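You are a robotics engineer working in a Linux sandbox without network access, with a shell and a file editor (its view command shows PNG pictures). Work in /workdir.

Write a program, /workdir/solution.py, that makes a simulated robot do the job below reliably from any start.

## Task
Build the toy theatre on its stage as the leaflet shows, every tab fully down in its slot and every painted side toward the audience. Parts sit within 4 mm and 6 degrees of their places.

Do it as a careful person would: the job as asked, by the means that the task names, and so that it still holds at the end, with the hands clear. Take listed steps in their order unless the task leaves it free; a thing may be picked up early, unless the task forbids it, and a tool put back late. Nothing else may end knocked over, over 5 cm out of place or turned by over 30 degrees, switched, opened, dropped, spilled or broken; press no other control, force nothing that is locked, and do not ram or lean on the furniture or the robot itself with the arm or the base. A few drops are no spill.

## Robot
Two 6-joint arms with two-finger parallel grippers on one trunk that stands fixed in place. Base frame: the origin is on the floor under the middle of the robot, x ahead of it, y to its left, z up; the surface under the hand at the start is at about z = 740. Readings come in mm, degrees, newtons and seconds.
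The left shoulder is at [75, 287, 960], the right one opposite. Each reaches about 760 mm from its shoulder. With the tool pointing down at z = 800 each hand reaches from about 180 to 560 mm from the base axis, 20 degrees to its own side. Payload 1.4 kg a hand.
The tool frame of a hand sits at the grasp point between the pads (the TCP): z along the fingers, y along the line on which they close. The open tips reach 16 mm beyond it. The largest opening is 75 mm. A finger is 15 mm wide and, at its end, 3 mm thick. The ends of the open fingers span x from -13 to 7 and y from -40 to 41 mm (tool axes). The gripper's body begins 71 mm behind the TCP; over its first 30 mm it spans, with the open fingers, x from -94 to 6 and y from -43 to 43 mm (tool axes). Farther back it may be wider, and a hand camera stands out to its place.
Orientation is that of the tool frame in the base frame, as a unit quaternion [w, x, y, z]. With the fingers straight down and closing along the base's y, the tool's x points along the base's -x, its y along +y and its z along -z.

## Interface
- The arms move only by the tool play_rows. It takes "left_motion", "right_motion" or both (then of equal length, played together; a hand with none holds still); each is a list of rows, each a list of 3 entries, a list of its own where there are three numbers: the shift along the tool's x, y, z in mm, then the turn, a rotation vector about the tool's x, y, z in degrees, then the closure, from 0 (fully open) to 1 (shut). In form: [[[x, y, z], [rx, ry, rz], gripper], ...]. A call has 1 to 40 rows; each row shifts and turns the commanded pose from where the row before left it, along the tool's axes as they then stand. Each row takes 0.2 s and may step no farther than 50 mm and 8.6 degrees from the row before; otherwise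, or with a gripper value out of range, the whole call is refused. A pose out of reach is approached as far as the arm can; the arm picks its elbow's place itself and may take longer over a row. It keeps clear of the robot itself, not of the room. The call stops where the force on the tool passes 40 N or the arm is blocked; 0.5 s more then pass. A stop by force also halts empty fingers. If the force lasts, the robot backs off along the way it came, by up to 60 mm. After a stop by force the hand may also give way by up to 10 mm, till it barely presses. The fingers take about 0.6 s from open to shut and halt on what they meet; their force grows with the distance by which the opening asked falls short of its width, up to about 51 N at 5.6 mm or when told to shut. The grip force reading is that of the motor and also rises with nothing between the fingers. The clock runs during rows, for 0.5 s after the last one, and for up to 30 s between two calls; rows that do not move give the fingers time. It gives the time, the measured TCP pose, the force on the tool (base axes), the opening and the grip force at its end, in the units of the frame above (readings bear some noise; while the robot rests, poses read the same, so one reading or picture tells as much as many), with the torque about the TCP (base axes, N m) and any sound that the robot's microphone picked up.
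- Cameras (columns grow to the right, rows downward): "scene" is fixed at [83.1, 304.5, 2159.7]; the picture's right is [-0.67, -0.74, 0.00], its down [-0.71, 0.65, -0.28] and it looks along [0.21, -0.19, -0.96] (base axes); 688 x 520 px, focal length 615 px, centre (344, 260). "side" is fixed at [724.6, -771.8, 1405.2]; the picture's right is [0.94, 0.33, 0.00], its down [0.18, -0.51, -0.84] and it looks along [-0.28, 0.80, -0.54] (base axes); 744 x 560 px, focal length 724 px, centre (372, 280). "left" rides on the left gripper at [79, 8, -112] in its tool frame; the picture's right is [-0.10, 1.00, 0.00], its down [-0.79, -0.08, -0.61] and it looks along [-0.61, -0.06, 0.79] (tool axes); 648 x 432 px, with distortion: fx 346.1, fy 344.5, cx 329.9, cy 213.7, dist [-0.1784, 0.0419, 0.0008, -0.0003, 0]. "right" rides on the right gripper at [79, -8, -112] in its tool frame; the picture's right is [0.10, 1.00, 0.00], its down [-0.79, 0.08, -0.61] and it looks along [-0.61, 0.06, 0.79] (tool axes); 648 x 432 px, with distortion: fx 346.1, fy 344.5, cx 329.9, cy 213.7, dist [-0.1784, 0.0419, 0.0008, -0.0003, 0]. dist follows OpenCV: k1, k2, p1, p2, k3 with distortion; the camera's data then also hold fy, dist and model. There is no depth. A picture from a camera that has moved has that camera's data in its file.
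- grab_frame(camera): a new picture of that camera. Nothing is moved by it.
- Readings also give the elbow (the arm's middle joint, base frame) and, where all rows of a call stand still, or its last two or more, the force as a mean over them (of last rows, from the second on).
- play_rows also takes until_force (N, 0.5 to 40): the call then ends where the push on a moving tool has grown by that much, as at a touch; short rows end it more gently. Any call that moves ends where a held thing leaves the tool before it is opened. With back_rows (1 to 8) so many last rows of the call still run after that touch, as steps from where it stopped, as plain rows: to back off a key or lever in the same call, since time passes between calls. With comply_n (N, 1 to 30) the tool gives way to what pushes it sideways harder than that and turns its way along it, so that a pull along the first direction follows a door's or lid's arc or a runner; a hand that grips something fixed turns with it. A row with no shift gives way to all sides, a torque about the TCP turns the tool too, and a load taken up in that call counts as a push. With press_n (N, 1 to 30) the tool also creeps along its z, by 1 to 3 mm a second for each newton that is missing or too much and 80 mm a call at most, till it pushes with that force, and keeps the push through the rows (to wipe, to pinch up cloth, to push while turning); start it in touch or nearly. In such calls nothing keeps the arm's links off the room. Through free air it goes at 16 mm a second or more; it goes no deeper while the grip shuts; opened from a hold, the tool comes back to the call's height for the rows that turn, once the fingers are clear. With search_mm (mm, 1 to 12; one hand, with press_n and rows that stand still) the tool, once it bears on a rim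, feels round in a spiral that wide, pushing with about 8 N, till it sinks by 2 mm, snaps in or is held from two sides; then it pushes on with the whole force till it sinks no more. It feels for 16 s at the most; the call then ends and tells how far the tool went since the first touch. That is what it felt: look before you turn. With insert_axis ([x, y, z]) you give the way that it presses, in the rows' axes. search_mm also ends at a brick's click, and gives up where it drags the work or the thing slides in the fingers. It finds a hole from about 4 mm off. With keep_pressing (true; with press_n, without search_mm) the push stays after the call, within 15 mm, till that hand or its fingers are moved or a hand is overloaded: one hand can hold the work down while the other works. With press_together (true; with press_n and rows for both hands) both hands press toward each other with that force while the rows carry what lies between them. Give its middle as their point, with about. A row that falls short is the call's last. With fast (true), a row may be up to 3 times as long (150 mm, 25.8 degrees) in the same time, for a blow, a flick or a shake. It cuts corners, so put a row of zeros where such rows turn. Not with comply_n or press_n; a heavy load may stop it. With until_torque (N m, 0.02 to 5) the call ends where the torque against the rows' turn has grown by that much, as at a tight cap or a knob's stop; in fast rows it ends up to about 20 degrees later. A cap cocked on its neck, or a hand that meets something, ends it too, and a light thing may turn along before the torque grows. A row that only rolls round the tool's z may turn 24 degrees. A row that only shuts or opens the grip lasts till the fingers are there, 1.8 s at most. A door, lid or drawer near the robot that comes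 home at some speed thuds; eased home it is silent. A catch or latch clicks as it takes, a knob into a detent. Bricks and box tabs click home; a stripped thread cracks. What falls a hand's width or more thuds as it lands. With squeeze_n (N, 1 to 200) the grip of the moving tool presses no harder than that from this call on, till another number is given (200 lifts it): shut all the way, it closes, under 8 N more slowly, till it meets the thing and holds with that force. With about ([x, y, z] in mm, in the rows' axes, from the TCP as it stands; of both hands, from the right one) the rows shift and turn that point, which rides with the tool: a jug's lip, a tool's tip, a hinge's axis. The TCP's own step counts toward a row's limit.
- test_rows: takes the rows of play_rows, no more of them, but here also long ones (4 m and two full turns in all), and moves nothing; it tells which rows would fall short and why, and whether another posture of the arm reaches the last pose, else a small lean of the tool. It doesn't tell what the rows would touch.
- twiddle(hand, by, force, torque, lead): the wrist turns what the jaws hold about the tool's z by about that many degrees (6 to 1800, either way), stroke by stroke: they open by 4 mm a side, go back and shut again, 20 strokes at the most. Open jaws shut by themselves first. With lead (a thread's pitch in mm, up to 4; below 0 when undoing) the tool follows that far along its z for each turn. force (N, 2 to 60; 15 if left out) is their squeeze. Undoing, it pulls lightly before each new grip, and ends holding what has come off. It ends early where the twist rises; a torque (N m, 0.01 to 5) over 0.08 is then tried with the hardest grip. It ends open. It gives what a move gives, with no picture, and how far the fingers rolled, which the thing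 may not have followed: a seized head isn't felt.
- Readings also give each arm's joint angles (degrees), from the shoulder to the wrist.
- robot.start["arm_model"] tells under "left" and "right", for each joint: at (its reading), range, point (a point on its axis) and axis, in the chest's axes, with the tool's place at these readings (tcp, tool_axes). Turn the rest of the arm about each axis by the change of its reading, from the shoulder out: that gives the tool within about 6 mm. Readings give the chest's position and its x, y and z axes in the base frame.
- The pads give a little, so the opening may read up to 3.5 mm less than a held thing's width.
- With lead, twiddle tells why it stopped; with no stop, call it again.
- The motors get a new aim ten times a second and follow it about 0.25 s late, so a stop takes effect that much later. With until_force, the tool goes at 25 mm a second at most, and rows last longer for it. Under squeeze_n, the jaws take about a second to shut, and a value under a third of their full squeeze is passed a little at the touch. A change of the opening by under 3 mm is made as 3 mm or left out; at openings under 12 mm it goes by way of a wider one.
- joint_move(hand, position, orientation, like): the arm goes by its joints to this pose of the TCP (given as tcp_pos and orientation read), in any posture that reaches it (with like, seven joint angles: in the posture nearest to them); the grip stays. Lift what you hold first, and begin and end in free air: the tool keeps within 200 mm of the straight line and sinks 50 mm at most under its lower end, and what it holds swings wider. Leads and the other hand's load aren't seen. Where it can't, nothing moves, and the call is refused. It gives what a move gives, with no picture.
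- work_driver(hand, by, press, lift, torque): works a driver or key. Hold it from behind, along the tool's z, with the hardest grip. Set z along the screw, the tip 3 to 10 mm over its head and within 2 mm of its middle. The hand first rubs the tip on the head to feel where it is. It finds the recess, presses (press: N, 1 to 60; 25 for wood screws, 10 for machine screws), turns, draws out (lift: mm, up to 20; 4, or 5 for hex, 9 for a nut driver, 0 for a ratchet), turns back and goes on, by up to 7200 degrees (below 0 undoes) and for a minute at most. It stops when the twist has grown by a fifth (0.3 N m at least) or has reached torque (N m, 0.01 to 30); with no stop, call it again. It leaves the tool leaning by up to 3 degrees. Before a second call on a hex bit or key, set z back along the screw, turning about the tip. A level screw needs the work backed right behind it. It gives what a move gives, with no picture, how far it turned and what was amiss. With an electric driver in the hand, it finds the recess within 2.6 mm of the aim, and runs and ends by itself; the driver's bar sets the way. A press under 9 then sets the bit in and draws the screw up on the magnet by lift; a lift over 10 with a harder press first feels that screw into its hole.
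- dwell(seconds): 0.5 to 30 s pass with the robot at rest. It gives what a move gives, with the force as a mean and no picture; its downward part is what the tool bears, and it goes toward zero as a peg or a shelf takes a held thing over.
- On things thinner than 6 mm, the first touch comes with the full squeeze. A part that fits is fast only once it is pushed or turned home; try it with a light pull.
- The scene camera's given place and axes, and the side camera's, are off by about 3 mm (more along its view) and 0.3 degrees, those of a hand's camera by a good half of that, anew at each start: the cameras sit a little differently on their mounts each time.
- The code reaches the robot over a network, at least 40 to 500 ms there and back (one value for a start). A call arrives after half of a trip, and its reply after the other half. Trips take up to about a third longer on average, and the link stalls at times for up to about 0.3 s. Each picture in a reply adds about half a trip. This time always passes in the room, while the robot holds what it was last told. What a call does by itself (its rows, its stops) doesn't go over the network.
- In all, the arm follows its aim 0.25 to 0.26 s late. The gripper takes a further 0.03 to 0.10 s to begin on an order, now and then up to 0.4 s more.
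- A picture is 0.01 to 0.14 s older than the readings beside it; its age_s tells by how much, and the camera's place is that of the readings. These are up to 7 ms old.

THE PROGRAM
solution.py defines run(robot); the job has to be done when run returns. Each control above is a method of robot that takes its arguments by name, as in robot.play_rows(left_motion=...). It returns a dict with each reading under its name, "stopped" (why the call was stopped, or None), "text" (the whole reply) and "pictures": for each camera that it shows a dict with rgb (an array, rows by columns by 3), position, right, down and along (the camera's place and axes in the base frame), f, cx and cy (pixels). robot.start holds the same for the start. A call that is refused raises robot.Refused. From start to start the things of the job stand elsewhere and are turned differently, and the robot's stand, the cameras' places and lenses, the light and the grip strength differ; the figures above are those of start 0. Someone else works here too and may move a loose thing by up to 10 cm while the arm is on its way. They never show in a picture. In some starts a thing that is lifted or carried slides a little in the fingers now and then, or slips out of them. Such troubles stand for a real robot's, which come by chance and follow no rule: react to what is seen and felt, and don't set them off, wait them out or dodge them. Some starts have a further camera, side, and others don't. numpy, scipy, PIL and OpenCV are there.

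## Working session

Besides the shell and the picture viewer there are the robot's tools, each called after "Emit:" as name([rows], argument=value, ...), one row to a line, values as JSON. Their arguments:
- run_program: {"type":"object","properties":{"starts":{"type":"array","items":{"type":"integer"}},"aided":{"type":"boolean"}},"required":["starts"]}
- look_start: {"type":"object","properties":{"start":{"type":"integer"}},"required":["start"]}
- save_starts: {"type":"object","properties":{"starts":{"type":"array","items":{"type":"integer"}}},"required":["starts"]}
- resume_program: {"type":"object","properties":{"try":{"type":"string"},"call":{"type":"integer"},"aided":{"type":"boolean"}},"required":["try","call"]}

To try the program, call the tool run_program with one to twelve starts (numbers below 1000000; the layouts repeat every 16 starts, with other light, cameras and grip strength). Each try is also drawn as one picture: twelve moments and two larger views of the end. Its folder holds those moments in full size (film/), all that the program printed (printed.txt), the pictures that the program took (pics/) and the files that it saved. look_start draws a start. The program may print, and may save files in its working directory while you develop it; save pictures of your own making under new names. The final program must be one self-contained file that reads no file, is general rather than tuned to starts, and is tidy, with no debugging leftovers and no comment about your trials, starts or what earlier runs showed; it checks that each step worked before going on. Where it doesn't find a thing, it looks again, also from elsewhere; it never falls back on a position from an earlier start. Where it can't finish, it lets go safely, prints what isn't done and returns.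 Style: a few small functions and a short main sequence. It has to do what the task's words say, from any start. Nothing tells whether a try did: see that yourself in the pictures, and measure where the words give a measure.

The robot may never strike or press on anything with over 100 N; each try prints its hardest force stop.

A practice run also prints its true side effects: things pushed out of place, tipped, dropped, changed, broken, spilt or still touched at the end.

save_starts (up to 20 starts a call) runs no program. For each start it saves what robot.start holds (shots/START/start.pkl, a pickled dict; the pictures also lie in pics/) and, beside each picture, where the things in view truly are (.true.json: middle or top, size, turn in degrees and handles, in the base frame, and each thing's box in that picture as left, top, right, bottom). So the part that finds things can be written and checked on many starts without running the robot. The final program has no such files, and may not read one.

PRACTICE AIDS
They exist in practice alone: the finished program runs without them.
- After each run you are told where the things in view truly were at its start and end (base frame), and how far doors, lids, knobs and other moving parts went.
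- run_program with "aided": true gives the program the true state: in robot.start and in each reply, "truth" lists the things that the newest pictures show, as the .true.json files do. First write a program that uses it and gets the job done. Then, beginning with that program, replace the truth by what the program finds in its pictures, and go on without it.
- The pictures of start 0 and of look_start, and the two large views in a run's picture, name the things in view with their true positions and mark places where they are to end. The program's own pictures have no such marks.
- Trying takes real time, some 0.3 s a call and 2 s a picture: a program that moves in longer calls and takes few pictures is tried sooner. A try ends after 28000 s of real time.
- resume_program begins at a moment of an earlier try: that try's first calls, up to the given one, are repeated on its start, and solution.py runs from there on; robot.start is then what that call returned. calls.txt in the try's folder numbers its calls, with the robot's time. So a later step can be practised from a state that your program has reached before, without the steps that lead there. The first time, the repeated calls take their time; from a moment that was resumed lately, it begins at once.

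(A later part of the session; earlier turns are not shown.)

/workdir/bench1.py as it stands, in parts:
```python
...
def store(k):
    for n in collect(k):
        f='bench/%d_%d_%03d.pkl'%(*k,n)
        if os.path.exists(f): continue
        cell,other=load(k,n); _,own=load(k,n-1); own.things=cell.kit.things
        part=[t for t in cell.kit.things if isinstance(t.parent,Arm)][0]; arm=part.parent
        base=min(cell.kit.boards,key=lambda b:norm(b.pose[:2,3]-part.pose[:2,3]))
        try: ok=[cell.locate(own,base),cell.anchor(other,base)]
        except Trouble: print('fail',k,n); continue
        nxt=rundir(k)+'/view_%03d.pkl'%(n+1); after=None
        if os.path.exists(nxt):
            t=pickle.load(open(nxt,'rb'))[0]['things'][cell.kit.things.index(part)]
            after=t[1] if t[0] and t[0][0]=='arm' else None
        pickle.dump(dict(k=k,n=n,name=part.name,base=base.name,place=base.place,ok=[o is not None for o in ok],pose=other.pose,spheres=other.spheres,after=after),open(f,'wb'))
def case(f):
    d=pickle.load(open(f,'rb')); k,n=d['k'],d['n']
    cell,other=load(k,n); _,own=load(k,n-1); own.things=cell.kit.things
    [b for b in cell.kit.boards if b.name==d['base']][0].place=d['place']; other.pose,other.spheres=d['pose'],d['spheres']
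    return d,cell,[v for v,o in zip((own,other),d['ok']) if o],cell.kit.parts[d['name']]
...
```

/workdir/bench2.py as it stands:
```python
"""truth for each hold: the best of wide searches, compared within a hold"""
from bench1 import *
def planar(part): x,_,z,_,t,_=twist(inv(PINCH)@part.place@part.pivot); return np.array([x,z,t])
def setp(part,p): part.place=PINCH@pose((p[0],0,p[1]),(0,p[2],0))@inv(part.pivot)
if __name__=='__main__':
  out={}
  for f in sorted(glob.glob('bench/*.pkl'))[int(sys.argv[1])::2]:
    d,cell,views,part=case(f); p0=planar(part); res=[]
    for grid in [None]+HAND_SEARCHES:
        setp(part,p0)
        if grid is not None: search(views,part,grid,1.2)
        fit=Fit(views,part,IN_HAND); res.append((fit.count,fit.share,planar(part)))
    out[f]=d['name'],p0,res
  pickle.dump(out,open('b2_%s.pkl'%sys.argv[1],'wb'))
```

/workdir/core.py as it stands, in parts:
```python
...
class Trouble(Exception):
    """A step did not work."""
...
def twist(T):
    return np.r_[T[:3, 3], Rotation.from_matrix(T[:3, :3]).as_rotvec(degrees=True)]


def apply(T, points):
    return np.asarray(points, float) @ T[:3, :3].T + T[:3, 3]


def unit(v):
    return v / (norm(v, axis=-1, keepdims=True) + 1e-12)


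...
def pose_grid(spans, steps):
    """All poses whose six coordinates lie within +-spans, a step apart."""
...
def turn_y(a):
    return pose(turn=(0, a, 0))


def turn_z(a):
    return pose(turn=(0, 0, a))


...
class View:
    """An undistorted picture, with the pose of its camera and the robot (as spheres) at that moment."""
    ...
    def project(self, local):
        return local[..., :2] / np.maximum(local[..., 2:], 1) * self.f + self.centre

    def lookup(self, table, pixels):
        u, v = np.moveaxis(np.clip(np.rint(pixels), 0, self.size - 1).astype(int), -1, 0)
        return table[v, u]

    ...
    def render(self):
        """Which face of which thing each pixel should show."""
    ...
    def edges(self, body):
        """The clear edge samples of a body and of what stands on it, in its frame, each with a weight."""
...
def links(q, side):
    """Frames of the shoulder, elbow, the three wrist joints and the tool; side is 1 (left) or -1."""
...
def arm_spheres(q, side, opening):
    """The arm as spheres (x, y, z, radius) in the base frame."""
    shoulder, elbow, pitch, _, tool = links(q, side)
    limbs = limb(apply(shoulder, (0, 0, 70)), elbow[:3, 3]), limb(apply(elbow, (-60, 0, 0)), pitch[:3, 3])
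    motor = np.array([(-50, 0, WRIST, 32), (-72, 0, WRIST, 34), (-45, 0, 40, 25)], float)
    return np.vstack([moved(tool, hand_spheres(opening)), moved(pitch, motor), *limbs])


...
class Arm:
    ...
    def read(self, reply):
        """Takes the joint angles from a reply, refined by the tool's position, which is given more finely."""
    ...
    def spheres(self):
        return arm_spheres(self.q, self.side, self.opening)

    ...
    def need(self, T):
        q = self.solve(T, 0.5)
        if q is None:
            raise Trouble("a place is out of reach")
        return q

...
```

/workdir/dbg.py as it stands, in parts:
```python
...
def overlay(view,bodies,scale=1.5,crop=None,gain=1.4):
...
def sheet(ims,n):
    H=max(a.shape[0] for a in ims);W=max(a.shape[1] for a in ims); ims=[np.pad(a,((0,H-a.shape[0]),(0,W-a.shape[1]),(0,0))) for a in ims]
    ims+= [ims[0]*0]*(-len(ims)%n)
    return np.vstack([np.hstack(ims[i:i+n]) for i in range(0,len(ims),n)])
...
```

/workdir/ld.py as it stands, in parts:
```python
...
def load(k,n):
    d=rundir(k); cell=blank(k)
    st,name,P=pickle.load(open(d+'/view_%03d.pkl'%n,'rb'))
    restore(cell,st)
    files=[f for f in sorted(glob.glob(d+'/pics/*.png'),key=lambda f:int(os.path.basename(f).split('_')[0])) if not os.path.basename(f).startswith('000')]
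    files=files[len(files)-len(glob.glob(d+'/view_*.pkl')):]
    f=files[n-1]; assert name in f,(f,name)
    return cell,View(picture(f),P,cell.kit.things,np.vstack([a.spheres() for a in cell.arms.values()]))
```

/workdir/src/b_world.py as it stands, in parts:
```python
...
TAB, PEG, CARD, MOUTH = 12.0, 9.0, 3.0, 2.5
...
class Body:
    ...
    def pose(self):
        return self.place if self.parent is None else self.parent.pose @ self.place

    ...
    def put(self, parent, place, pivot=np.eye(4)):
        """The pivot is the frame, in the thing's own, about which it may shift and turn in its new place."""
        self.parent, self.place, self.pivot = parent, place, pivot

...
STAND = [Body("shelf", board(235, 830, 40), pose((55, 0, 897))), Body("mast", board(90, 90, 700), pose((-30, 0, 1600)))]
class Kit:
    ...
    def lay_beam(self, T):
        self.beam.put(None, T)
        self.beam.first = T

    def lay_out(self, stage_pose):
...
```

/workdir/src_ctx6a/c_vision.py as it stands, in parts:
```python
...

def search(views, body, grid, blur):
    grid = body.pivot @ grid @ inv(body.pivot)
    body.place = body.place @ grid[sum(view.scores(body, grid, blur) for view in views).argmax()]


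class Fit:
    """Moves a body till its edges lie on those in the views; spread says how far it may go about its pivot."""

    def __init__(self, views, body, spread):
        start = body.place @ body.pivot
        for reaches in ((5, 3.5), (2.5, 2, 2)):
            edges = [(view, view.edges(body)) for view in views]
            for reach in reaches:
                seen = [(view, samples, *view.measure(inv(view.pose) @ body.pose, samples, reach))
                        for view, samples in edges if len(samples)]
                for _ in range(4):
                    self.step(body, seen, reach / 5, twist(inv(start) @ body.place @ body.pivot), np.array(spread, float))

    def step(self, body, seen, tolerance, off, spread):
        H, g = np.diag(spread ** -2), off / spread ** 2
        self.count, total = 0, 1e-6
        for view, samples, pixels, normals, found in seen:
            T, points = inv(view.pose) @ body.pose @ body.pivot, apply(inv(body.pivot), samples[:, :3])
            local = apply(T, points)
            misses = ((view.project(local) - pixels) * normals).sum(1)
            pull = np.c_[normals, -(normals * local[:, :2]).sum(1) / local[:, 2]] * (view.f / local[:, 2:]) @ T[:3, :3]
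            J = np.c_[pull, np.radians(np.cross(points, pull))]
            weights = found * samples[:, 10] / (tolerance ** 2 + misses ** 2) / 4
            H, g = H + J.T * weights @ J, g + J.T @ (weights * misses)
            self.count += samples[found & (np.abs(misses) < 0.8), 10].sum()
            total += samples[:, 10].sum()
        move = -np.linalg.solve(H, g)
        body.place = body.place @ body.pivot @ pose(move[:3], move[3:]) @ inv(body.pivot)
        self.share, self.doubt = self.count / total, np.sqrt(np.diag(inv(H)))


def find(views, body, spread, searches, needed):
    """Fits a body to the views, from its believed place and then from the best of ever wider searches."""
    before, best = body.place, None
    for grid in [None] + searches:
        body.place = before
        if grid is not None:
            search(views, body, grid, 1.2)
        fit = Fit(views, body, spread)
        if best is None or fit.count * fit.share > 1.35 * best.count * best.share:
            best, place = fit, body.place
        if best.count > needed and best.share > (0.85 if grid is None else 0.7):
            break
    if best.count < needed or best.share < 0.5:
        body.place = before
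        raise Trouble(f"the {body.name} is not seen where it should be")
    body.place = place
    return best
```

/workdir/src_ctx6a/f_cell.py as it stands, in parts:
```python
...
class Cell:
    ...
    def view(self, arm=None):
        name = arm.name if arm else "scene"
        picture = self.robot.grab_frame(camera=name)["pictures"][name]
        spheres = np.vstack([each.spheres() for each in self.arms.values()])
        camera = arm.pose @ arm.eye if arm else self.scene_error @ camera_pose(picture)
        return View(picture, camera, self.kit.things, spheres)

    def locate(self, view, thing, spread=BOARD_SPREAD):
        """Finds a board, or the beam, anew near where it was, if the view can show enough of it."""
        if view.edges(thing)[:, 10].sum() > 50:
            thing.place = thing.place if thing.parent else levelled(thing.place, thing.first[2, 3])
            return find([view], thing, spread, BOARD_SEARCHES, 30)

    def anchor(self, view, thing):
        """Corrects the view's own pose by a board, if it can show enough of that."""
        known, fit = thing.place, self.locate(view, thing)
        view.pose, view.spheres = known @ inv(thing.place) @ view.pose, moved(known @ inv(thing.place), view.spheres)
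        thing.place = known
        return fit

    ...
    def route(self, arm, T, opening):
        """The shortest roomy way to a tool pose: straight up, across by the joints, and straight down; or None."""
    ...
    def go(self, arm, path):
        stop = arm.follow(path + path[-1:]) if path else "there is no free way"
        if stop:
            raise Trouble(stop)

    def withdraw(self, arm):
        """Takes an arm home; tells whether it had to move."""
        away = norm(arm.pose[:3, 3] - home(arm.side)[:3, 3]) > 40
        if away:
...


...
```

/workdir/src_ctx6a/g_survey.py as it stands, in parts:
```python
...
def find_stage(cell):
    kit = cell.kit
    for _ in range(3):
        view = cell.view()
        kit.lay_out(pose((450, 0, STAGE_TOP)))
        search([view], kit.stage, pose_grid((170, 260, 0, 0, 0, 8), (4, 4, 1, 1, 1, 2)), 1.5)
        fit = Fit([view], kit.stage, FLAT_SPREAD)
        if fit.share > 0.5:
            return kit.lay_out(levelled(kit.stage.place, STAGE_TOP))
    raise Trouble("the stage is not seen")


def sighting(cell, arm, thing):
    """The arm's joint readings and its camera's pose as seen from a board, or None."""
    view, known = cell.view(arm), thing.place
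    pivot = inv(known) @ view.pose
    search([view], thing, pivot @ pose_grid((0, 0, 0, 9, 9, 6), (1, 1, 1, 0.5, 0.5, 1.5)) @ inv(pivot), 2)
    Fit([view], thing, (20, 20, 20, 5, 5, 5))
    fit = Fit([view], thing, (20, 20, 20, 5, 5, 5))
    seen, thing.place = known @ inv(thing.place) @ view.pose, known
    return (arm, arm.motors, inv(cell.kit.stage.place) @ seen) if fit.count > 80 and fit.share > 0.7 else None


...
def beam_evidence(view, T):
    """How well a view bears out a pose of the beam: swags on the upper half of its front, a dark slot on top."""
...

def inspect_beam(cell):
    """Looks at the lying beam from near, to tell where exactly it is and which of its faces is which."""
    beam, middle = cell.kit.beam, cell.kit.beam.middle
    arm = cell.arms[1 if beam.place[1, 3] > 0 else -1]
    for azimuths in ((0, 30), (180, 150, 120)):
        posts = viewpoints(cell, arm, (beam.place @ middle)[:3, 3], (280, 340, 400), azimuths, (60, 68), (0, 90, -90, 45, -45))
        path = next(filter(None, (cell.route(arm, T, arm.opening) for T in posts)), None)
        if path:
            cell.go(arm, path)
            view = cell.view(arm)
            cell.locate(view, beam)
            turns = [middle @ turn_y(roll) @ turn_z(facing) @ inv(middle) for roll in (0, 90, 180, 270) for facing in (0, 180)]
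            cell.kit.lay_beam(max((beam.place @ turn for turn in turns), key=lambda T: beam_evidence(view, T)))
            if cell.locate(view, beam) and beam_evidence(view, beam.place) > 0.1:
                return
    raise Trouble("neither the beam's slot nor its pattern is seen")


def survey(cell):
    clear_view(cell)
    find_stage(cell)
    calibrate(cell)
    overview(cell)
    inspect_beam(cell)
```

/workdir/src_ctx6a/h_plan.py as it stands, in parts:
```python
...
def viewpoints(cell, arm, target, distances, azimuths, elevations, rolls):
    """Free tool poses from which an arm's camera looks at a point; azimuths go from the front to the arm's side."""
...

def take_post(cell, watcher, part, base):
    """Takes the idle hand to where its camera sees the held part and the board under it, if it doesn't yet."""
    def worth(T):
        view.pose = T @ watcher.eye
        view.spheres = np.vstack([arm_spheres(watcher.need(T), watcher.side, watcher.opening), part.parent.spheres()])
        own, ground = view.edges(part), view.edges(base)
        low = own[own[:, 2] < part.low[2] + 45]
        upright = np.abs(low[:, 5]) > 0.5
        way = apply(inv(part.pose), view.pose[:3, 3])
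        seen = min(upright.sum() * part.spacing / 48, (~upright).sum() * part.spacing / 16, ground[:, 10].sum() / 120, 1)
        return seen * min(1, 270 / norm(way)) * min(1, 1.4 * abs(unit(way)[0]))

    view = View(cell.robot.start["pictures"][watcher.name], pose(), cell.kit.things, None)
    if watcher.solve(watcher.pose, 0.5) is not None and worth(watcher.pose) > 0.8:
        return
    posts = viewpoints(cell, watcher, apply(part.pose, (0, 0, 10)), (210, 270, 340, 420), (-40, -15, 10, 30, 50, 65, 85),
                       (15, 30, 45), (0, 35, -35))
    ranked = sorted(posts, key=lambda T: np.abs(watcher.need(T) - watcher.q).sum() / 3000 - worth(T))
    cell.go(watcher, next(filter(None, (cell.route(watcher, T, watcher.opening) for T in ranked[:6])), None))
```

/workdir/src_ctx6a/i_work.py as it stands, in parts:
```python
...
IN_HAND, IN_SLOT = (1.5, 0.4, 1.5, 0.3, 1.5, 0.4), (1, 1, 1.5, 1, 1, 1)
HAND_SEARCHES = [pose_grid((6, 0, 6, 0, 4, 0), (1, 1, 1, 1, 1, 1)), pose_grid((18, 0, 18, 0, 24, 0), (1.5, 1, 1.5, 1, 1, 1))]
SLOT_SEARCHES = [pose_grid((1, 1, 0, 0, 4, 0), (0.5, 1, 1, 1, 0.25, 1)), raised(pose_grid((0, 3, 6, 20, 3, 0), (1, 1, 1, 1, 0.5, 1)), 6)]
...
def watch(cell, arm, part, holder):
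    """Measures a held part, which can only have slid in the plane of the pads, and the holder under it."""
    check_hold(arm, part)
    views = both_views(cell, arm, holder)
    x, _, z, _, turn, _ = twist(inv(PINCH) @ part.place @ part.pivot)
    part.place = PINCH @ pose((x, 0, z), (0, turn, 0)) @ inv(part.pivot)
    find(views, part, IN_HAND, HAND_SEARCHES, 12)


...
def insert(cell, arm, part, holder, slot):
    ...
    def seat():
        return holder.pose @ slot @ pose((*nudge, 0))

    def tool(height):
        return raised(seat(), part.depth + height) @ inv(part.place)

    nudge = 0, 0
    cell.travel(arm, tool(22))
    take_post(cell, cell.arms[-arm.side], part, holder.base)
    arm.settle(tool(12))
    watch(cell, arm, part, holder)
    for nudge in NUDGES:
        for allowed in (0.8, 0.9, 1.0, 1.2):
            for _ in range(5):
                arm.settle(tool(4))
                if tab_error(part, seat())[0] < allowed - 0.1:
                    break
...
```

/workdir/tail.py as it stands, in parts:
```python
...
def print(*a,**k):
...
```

View /workdir/v/a.png

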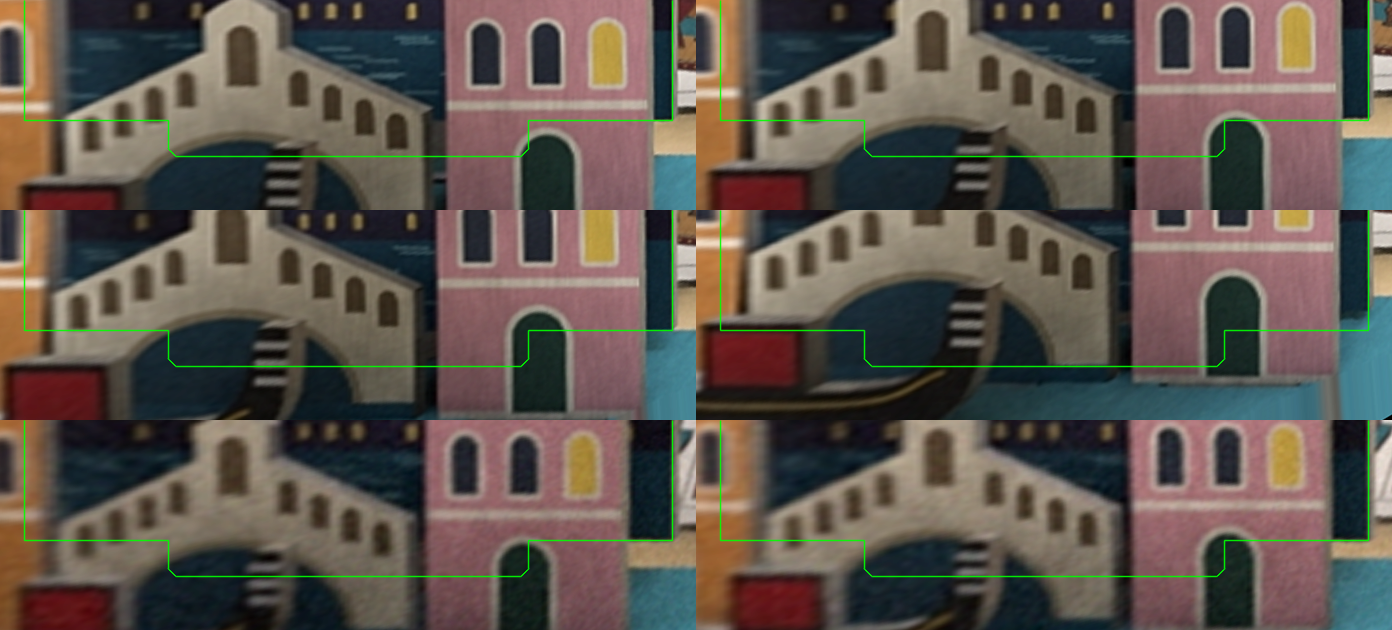

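```bash
cd /workdir; python3 - <<'E'
p='src/c_vision.py'; s=open(p).read()
a=s.index('def search('); b=s.index('class Fit:')
s=s[:a]+'''def search(views, body, grid, blur=1.2, count=3):
    """Some distinct places, each a move of the grid away, where the body fits the views; the best comes first."""
    grid = body.pivot @ grid @ inv(body.pivot)
    scores, corners, found = sum(view.scores(body, grid, blur) for view in views), grid[:, :3] @ np.r_[body.low, 1], []
    for _ in range(count):
        found.append(body.place @ grid[scores.argmax()])
        scores[norm(corners - corners[scores.argmax()], axis=1) < 2.5] = -np.inf
    return found


'''+s[b:]
s=s.replace('''                    self.step(body, seen, reach / 5, twist(inv(start) @ body.place @ body.pivot), np.array(spread, float))
''','''                    self.step(body, seen, reach / 5, twist(inv(start) @ body.place @ body.pivot), np.array(spread, float))
        self.place = body.place
''')
s=s.replace('''        self.share, self.doubt = self.count / total, np.sqrt(np.diag(inv(H)))
''','''        self.share, self.doubt = self.count / total, np.sqrt(np.diag(inv(H)))
        self.merit = 0.7 * self.count - 0.4 * total
''')
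a=s.index('def find('); 
s=s[:a]+'''def find(views, body, spread, searches, needed, enough=1.0):
    """Fits a body to the views from its believed place, then from ever wider searches till enough of its edges agree."""
    before, best = body.place, None
    for grid in [None] + searches:
        body.place = before
        for body.place in [before] if grid is None else search(views, body, grid):
            fit = Fit(views, body, spread)
            fit.merit += sum(view.scores(body, pose()[None], 0.6)[0] for view in views) + 4 * (grid is None)
            best = fit if best is None or fit.merit > best.merit else best
        if best.count > needed and best.share > (enough if grid is None else enough - 0.15):
            break
    if best.count < needed or best.share < 0.5:
        body.place = before
        raise Trouble(f"the {body.name} is not seen where it should be")
    body.place = best.place
    return best


'''
open(p,'w').write(s)
p='src/f_cell.py'; s=open(p).read()
s=s.replace("BOARD_SEARCHES, 30)","BOARD_SEARCHES, 30, 0.85)"); open(p,'w').write(s)
p='src/g_survey.py'; s=open(p).read()
s=s.replace("        search([view], kit.stage, pose_grid((170, 260, 0, 0, 0, 8), (4, 4, 1, 1, 1, 2)), 1.5)","        kit.stage.place = search([view], kit.stage, pose_grid((170, 260, 0, 0, 0, 8), (4, 4, 1, 1, 1, 2)), 1.5)[0]")
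s=s.replace("    search([view], thing, pivot @ pose_grid((0, 0, 0, 9, 9, 6), (1, 1, 1, 0.5, 0.5, 1.5)) @ inv(pivot), 2)","    thing.place = search([view], thing, pivot @ pose_grid((0, 0, 0, 9, 9, 6), (1, 1, 1, 0.5, 0.5, 1.5)) @ inv(pivot), 2)[0]")
open(p,'w').write(s)
p='src/i_work.py'; s=open(p).read()
s=s.replace("HAND_SEARCHES = [pose_grid((6, 0, 6, 0, 4, 0), (1, 1, 1, 1, 1, 1)), pose_grid((18, 0, 18, 0, 24, 0), (1.5, 1, 1.5, 1, 1, 1))]","HAND_SEARCHES = [pose_grid((9, 0, 9, 0, 10, 0), (1, 1, 1, 1, 1, 1)), pose_grid((21, 0, 21, 0, 30, 0), (1.5, 1, 1.5, 1, 1, 1))]")
s=s.replace("find(views, part, IN_HAND, HAND_SEARCHES, 12)","find(views, part, IN_HAND, HAND_SEARCHES, 12, 0.9)")
open(p,'w').write(s)
E
./build.sh; cat > bench4.py <<'E'
"""find() from the recorded start and from slid starts"""
from bench2 import *
if __name__=='__main__':
  rng=np.random.default_rng(int(sys.argv[1])); out={}; t0=time.time(); nf=0
  for f in sorted(glob.glob('bench/*.pkl'))[int(sys.argv[1])::2]:
    if '21_26' in f and int(f[-7:-4])>100 and int(f[-7:-4])%8>1: continue
    d,cell,views,part=case(f); p0=planar(part); res=[]
    for i in range(4):
        setp(part,p0 if i==0 else ref+rng.normal(0,1,3)*(3,4,4.5))
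        try: fit=find(views,part,IN_HAND,HAND_SEARCHES,12,float(sys.argv[2])); res.append((fit.merit,fit.share,part.place,planar(part)))
        except Trouble: res.append((0,0,part.place,planar(part)))
        if i==0: ref=planar(part)
        nf+=1
    out[f]=d['name'],p0,res
  pickle.dump(out,open('b4_%s.pkl'%sys.argv[1],'wb')); print((time.time()-t0)/nf)
E
cat > t59.py <<'E'
from dbg import *
np.set_printoptions(precision=1,suppress=True,linewidth=200)
o={**pickle.load(open('/workdir/b4_0.pkl','rb')),**pickle.load(open('/workdir/b4_1.pkl','rb'))}; bad=0; tot=0
for f in sorted(o):
    n,p0,res=o[f]; best=max(res,key=lambda r:r[0])
    off=[apply(inv(best[2])@r[2],(0,0,-TAB))[1:]+(0,TAB) for r in res]; w=[(abs(x[0])>1.3 or abs(x[1])>2) for x in off]; bad+=sum(w); tot+=len(w)
    if any(w): print(f[6:-4],n[:6],best[3],'%.0f %.2f'%best[:2],'|',' '.join('%d:%s %.0f %.2f'%(i,off[i],*res[i][:2]) for i in range(4) if w[i]))
print(bad,tot)
E
(timeout 570 python3 bench4.py 0 0.9 & timeout 570 python3 bench4.py 1 0.9; wait); python3 t59.py
```

```text
1.2635874159634113
1.318248162182366
18_0_058 wave [ 3.5  4.6 -6.7] 123 0.84 | 0:[-1.9  0.1] 117 0.83 2:[-1.9  0. ] 120 0.81
18_13_068 doctor [-3.2 -2.5 -0.8] 67 0.83 | 1:[-0.5  2.9] 59 0.82 2:[0.2 2.9] 59 0.79
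18_13_070 doctor [-3.4 -2.4 -0.6] 63 0.78 | 1:[-0.5  2.9] 52 0.83
18_13_093 backdr [1.4 0.4 0.2] 131 0.99 | 2:[-0.2 10.1] 124 0.93 3:[ 0.1 -5.5] 123 0.94
18_13_095 backdr [1.6 1.  0.1] 133 0.93 | 1:[ 0.1 -6.6] 104 0.92 2:[-0.1  5. ] 118 0.93
18_13_100 backdr [-5.5 14.9 -0.6] 142 0.93 | 0:[0.  8.6] 124 0.87
18_13_102 backdr [-9.7 21.1 -0.7] 124 0.89 | 0:[ 0.  13.9] 121 0.88 1:[-0.   6.6] 115 0.92 3:[0.  6.7] 115 0.91
21_21_046 wave [ 1.  -3.1  0.6] 81 0.81 | 3:[ 1.9 -0.2] 77 0.79
21_21_093 clown [-1.4 -2.5 -2.1] 60 0.77 | 2:[-0.4 -2.1] 58 0.74
21_21_133 backdr [-7.5 -0.3  0.3] 115 0.85 | 1:[0.3 8.2] 87 0.82
16 648
```

```bash
cd /workdir; cat > t60.py <<'E'
from bench2 import *
o={**pickle.load(open('/workdir/b4_0.pkl','rb')),**pickle.load(open('/workdir/b4_1.pkl','rb'))}
ims=[]
for f in sys.argv[1:]:
    f='bench/%s.pkl'%f; d,cell,views,part=case(f); part.place=max(o[f][2],key=lambda r:r[0])[2]
    ims+=[overlay(v,[part],1.0) for v in views]
cv2.imwrite('v/a.png',sheet(ims,2))
E
python3 t60.py 18_13_093 21_21_133; grep -n '== backdrop' -A75 runs/021_start21/log.txt | grep -v ' loc ' | cut -c1-100 | head -64
```

```text
375:== backdrop t1026 c403 p126 r1305
376-   pick backdrop t1026 c403 p126 r1307 left cost 7.5 pinch(30,126) z=(0.00,-0.77,-0.64) open 29
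378-       grip 0 2.2
379-   insert t1043 c409 p127 r1316 stage [86.  0.  0.]
382-     fit v129 backdrop n169 0.86 d[0.29, 0.12, 0.15] mv[ 0.2 -3.4 -1.9  0.1 -0.2  0. ]
383-       tab 1.56 h 9.9 [-0.5  1.6 -2.6  0.4  0.2  0.4]
384-       tab 0.83 h 14.5 [-0.8  0.6  2.4  0.1  0.2 -0. ]
385-       tab 1.71 h 15.6 [-0.1  1.7  3.4  0.2  0.1  0.1]
386-       tab 0.27 h 15.2 [ 0.2 -0.1  3.2 -0.  -0.2  0. ]
389-     fit v131 backdrop n138 0.95 d[0.3, 0.13, 0.17] mv[ 0.2 -0.2 -0.2 -0.1 -0.2 -0. ]
390-       tab 0.38 h 14.5 [ 0.3 -0.2  2.4 -0.  -0.2 -0.1]
391-       tab 0.98 h 8.2 [ 0.  -1.  -3.9 -0.1 -0.2 -0.1]
392-       tab 0.91 h 7.4 [ 0.6 -0.9 -5.  -0.4 -0.2  0. ]
393-       tab 1.31 h 17.6 [-0.2 -1.3  5.4 -0.2  0.  -0.1]
394-       tab 0.62 h 16.5 [-0.2 -0.6  4.5  0.  -0.   0. ]
397-     fit v133 backdrop n138 0.85 d[0.3, 0.13, 0.16] mv[ 0.2  0.1  0.3  0.1 -0.2  0. ]
398-       tab 0.39 h 17.4 [ 0.1 -0.4  5.3  0.1 -0.1  0.1]
399-       tab 0.44 h 8.5 [ 0.3 -0.4 -3.5  0.  -0.3  0.1]
400-       tab 1.05 h 7.7 [ 0.9 -0.7 -4.8 -0.4 -0.5  0.2]
401-       tab 2.10 h 20.9 [ 2.1 -0.8  8.8 -0.1 -0.5 -0. ]
402-       tab 1.66 h 21.0 [ 1.5 -1.6  8.6 -0.4 -0.3  0.1]
403-       tab 0.52 h 19.1 [ 0.2 -0.5  7.1 -0.  -0.2 -0.2]
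406-     fit v135 backdrop n128 0.90 d[0.31, 0.13, 0.17] mv[ 0.1  8.2 -5.1  3.7 -0.1  0. ]
407-       tab 8.87 h 18.2 [-0.1  8.7  2.4  3.6 -0.  -0.2]
408-       tab 2.26 h 11.5 [-0.6  2.3 -1.1  0.5  0.4  0.1]
409-       tab 1.56 h 13.3 [-1.3  0.6  1.3  0.   0.3  0.3]
410-       tab 1.11 h 13.7 [-0.8  0.7  1.5  0.2  0.1  0.3]
411-       tab 1.64 h 19.1 [ 1.3 -1.6  6.7 -0.4 -0.2  0.1]
412-       tab 1.09 h 16.4 [-0.8  1.1  4.3  0.1 -0.  -0.1]
415-     fit v137 backdrop n138 0.82 d[0.29, 0.12, 0.16] mv[ 0.2  0.2  0.   0.  -0.1  0.1]
416-       tab 0.98 h 16.6 [-0.5  1.   4.5  0.1 -0.1 -0.1]
417-       tab 1.16 h 19.0 [ 1.1 -0.1  7.  -0.  -0.2  0.1]
418-       tab 0.20 h 18.4 [-0.2  0.1  6.3 -0.1 -0.   0. ]
421-     fit v139 backdrop n121 0.98 d[0.31, 0.13, 0.17] mv[ 0.2  0.1  0.3 -0.  -0.1  0.1]
422-       tab 0.68 h 18.4 [-0.5  0.2  6.3 -0.1  0.1  0.2]
423-       tab 1.78 h 12.5 [ 1.6 -1.3  0.2 -0.3 -0.4  0.2]
424-       tab 1.78 h 12.5 [ 1.6 -1.3  0.2 -0.3 -0.4  0.2]
425-       tab 1.01 h 12.7 [ 0.8 -0.3  0.6 -0.1  0.1  0.2]
426-       tab 0.26 h 16.9 [ 0.1  0.2  4.8  0.1 -0.  -0.1]
429-     fit v141 backdrop n158 0.83 d[0.28, 0.12, 0.15] mv[ 0.3 -0.  -0.1  0.1 -0.2  0.1]
430-       tab 1.21 h 17.1 [ 1.   0.3  4.9  0.2 -0.2 -0.2]
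431-       tab 2.75 h 13.6 [-2.4 -0.4  1.6 -0.   0.4 -0.3]
432-       tab 0.72 h 15.9 [-0.4 -0.5  3.9 -0.  -0.  -0.3]
435-     fit v143 backdrop n142 0.89 d[0.29, 0.13, 0.17] mv[ 0.2  0.2 -0.   0.1 -0.1  0.1]
436-       tab 1.19 h 15.7 [-0.9 -0.3  3.7  0.   0.1 -0.3]
437-       tab 0.64 h 15.9 [-0.5  0.6  3.7  0.2  0.2  0.1]
440-     fit v145 backdrop n134 0.86 d[0.29, 0.12, 0.16] mv[ 0.1 -0.2 -0.2 -0.1 -0.1  0.1]
441-       tab 1.21 h 15.7 [-1.2  0.   3.5  0.2  0.3  0. ]
442-       tab 0.42 h 16.4 [ 0.3  0.4  4.3  0.1 -0.  -0.1]
445-     fit v147 backdrop n157 0.91 d[0.28, 0.12, 0.16] mv[ 0.3  0.2  0.2  0.  -0.2  0. ]
446-       tab 0.92 h 16.6 [ 0.9  0.6  4.5  0.1 -0.2 -0.1]
447-       tab 0.97 h 3.5 [ 0.9  0.1 -8.5  0.1 -0.4 -0.1]
448-       tab 1.42 h 0.7 [  1.3  -0.3 -11.5  -0.2  -0.7  -0.1]
449-       grip 29.0 29.1
```

View /workdir/v/a.png

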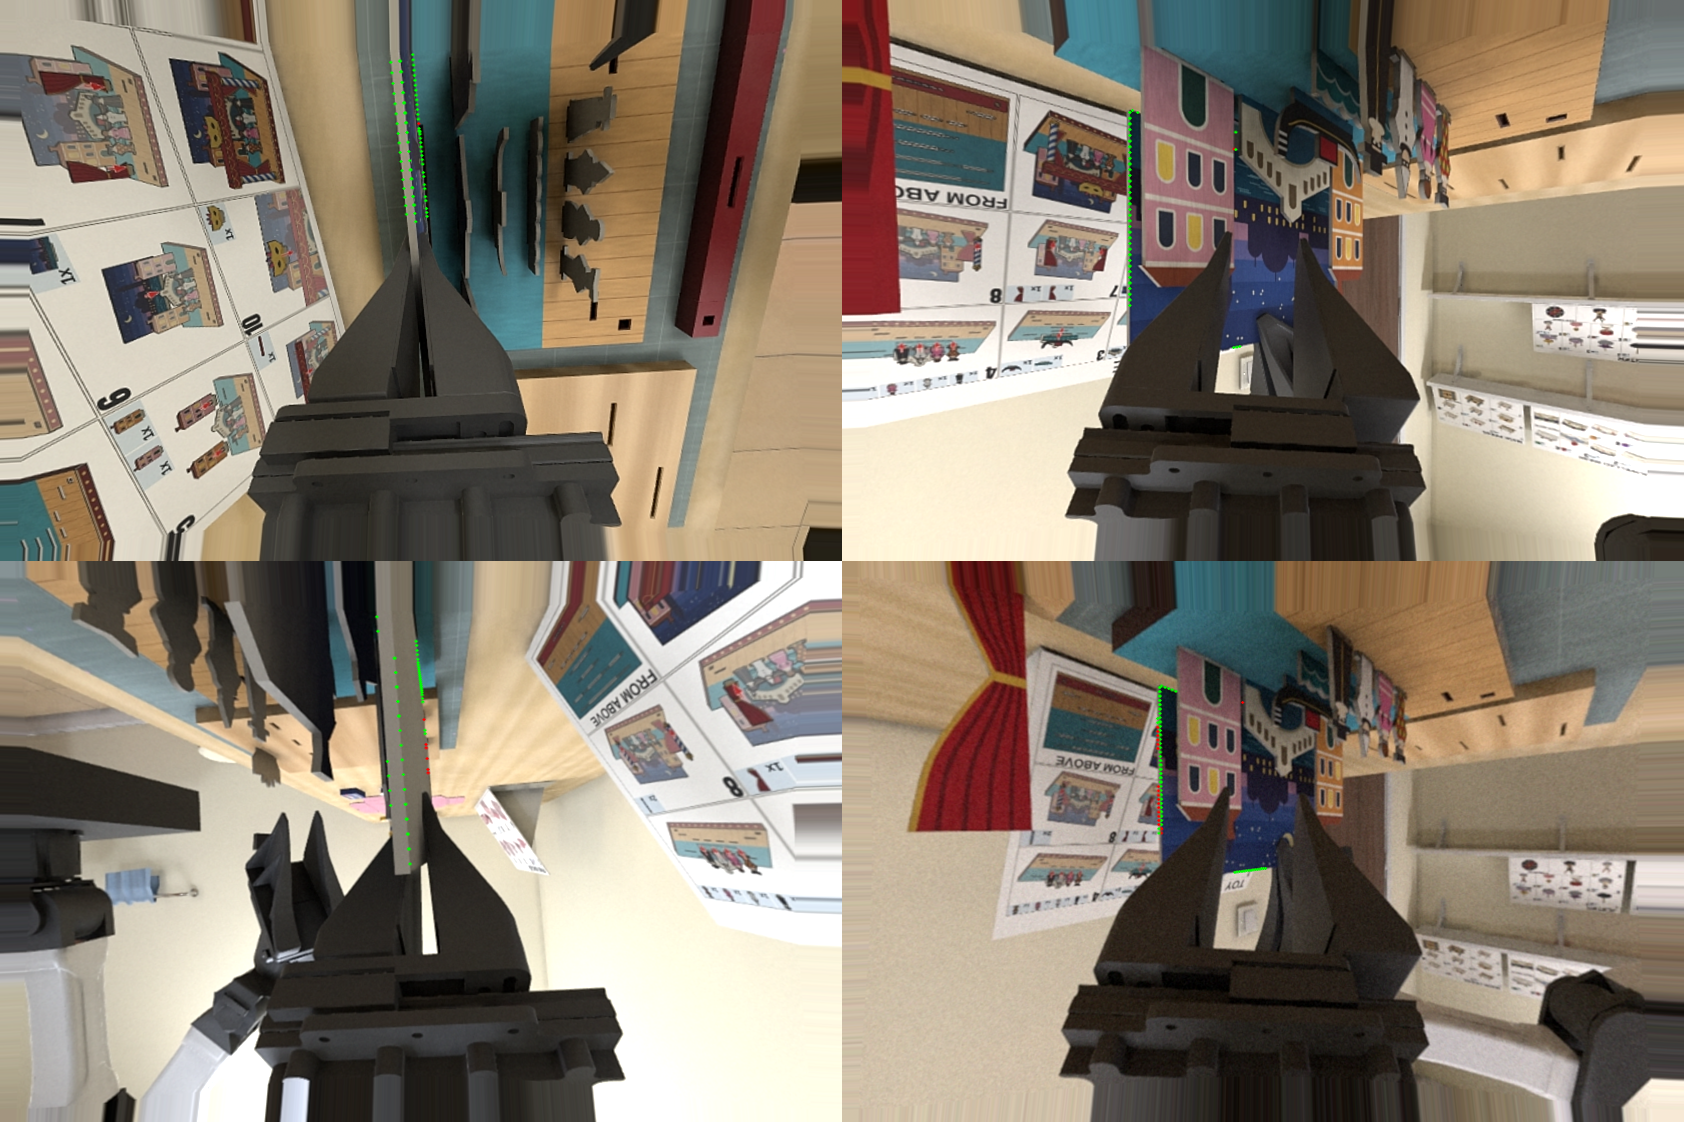

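```bash
cd /workdir; python3 - <<'E'
def sub(p,*pairs):
    s=open(p).read()
    for a,b in zip(pairs[::2],pairs[1::2]):
        assert s.count(a)==1,(p,a,s.count(a)); s=s.replace(a,b)
    open(p,'w').write(s)
sub('src/b_world.py','''        self.beam.put(None, T)
        self.beam.first = T
''','''        self.beam.put(None, T, inv(T) @ pose((T @ self.beam.middle)[:3, 3]))
        self.beam.first = T
''')
sub('src/f_cell.py','''        return View(picture, camera, self.kit.things, spheres)
''','''        return View(picture, camera, self.kit.things + STAND, spheres)
''')
s=open('src/h_plan.py').read(); a=s.index('def take_post')
s=s[:a]+'''def take_post(cell, arm, posts, worth):
    """Takes a hand to the one of these poses whose view is worth most, unless its present view will do; tells the worth."""
    def rating(q):
        view.pose = links(q, arm.side)[-1] @ arm.eye
        view.spheres = np.vstack([arm_spheres(q, arm.side, arm.opening), cell.arms[-arm.side].spheres()])
        return worth(view)

    view = View(cell.robot.start["pictures"][arm.name], pose(), cell.kit.things + STAND, None)
    if rating(arm.q) < 0.8:
        ranked = sorted(posts, key=lambda T: np.abs(arm.need(T) - arm.q).sum() / 3000 - rating(arm.need(T)))
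        path = next(filter(None, (cell.route(arm, T, arm.opening) for T in ranked[:6])), None)
        if path:
            cell.go(arm, path)
    return rating(arm.q)


def post_watcher(cell, watcher, part, base):
    """Takes the idle hand to where its camera sees the held part and the board under it."""
    def worth(view):
        own, ground = view.edges(part), view.edges(base)
        upright, low = np.abs(own[:, 5]) > 0.5, own[:, 2] < part.low[2] + 45
        way = apply(inv(part.pose), view.pose[:3, 3])
        seen = min((upright & low).sum() * part.spacing / 48, (~upright).sum() * part.spacing / 60, ground[:, 10].sum() / 120, 1)
        return seen * min(1, 270 / norm(way)) * min(1, 1.4 * abs(unit(way)[0]))

    target = apply(part.pose, (0, 0, 5 + part.high[2] / 4))
    take_post(cell, watcher, viewpoints(cell, watcher, target, (210, 270, 340, 420), (-40, -15, 10, 30, 50, 65, 85),
                                        (15, 30, 45), (0, 35, -35)), worth)
'''
open('src/h_plan.py','w').write(s)
s=open('src/g_survey.py').read(); a=s.index('def inspect_beam'); b=s.index('def survey(')
s=s[:a]+'''def inspect_beam(cell):
    """Looks at the lying beam from near, to tell which of its faces is which."""
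    def worth(view):
        way = unit(view.pose[:3, 3] - centre)
        side = np.sign(way[0]) * 11.0
        points = [centre + unit(beam.place[:3, 1]) * y + (side, 0, z) for y in range(-110, 111, 20) for z in (-8, 11)]
        labels = view.lookup(view.render(), view.project(apply(inv(view.pose), points)))
        return np.mean((labels - 1) // 10 == view.things.index(beam)) ** 2 * min(1, 2.5 * norm(np.cross(way, beam.place[:3, 1])[2]))

    beam, middle = cell.kit.beam, cell.kit.beam.middle
    centre, arm = (beam.place @ middle)[:3, 3], cell.arms[1 if beam.place[1, 3] > 0 else -1]
    turns = [middle @ turn_y(roll) @ turn_z(facing) @ inv(middle) for roll in (0, 90, 180, 270) for facing in (0, 180)]
    for azimuths in ((0, 30, -30), (180, 150, 210)):
        posts = viewpoints(cell, arm, centre, (280, 340, 400), azimuths, (55, 68), (0, 90, -90, 45, -45))
        if take_post(cell, arm, posts, worth) > 0.5:
            view = cell.view(arm)
            for _ in range(2):
                cell.anchor(view, beam)
                cell.kit.lay_beam(max((beam.place @ turn for turn in turns), key=lambda T: beam_evidence(view, T)))
            if beam_evidence(view, beam.place) > 0.1:
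                return
        cell.withdraw(arm)
    raise Trouble("neither the beam's slot nor its pattern is seen")


'''+s[b:]
open('src/g_survey.py','w').write(s)
sub('src/i_work.py',"take_post(cell, cell.arms[-arm.side], part, holder.base)","post_watcher(cell, cell.arms[-arm.side], part, holder.base)")
E
./build.sh; sed -i 's/View(picture(f),P,cell.kit.things,/View(picture(f),P,cell.kit.things+STAND,/' ld.py; sed -i 's/own.things=cell.kit.things/own.things=cell.kit.things+STAND/' zoom.py bench1.py
cat > t61.py <<'E'
from ld import *
ims=[]
for k,n in (((21,21),18),((21,21),186),((21,21),189),((21,23),16),((21,23),17),((21,20),16)):
    cell,view=load(k,n); beam=cell.kit.beam; middle=beam.middle; cell.kit.lay_beam(beam.place)
    turns = [middle @ turn_y(roll) @ turn_z(facing) @ inv(middle) for roll in (0, 90, 180, 270) for facing in (0, 180)]
    p0=view.pose
    try:
      for _ in range(2):
        fit=cell.anchor(view,beam); ev=[beam_evidence(view,beam.place@t) for t in turns]; print(k,n,'%d %.2f'%(fit.count,fit.share),twist(inv(p0)@view.pose),np.array(ev))
        cell.kit.lay_beam(beam.place@turns[np.argmax(ev)])
    except Trouble as e: print(k,n,e)
    print('   top',beam.place[:3,2],'pattern',-beam.place[:3,0]); ims.append(overlay(view,[beam],1.0)[:400])
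cv2.imwrite('v/a.png',sheet(ims,2))
E
python3 t61.py
```

```text
(21, 21) 18 140 0.75 [-0.2  17.25  4.81  0.35 -0.41  0.6 ] [-0.01 -0.19 -0.04  0.    0.   -0.1  -0.07  0.05]
(21, 21) 18 342 0.96 [-4.24 13.03 -4.12 -0.73 -0.68  0.51] [ 0.32  0.19  0.1   0.    0.    0.02 -0.22 -0.29]
   top [-1. -0. -0.] pattern [-0. -0.  1.]
(21, 21) 186 172 0.93 [-4.74 14.84  0.26 -0.05 -0.38  0.67] [ 0.33  0.19  0.09  0.    0.    0.03 -0.21 -0.24]
(21, 21) 186 409 0.96 [-6.17 13.73 -3.77 -0.5  -0.43  0.66] [ 0.35  0.2   0.11  0.    0.    0.02 -0.22 -0.33]
   top [-1. -0. -0.] pattern [-0. -0.  1.]
(21, 21) 189 121 0.95 [-1.79 14.73 -2.34 -0.25 -0.76  0.58] [ 0.22  0.07  0.13  0.    0.    0.02 -0.22 -0.26]
(21, 21) 189 378 0.95 [-5.49 13.18 -4.15 -0.65 -0.6   0.59] [ 0.21  0.07  0.12  0.    0.    0.02 -0.21 -0.31]
   top [-1. -0. -0.] pattern [-0. -0.  1.]
(21, 23) 16 250 0.69 [ 6.44 10.89 -8.07 -0.65 -0.24  0.12] [-0.18 -0.18 -0.05  0.    0.   -0.04 -0.12 -0.01]
(21, 23) 16 276 0.93 [16.59 37.43 -1.21  4.76 -1.66 -1.77] [ 0.    0.   -0.16 -0.14 -0.1  -0.1  -0.01  0.  ]
   top [ 1.   -0.01  0.  ] pattern [-0.  0.  1.]
(21, 23) 17 178 0.88 [ 28.44  -1.   -10.81   0.65  -6.9   -0.87] [-0.17 -0.36 -0.22 -0.21  0.11  0.    0.   -0.1 ]
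(21, 23) 17 185 0.97 [26.14  4.27  6.95  1.11 -6.94 -0.91] [ 0.09  0.    0.   -0.15 -0.19 -0.2  -0.22 -0.22]
   top [-0.99  0.01 -0.1 ] pattern [-0.1   0.01  0.99]Traceback (most recent call last):
  File "/workdir/t61.py", line 9, in <module>
    fit=cell.anchor(view,beam); ev=[beam_evidence(view,beam.place@t) for t in turns]; print(k,n,'%d %.2f'%(fit.count,fit.share),twist(inv(p0)@view.pose),np.array(ev))
                                                                                                           ^^^^^^^^^
AttributeError: 'NoneType' object has no attribute 'count'
```

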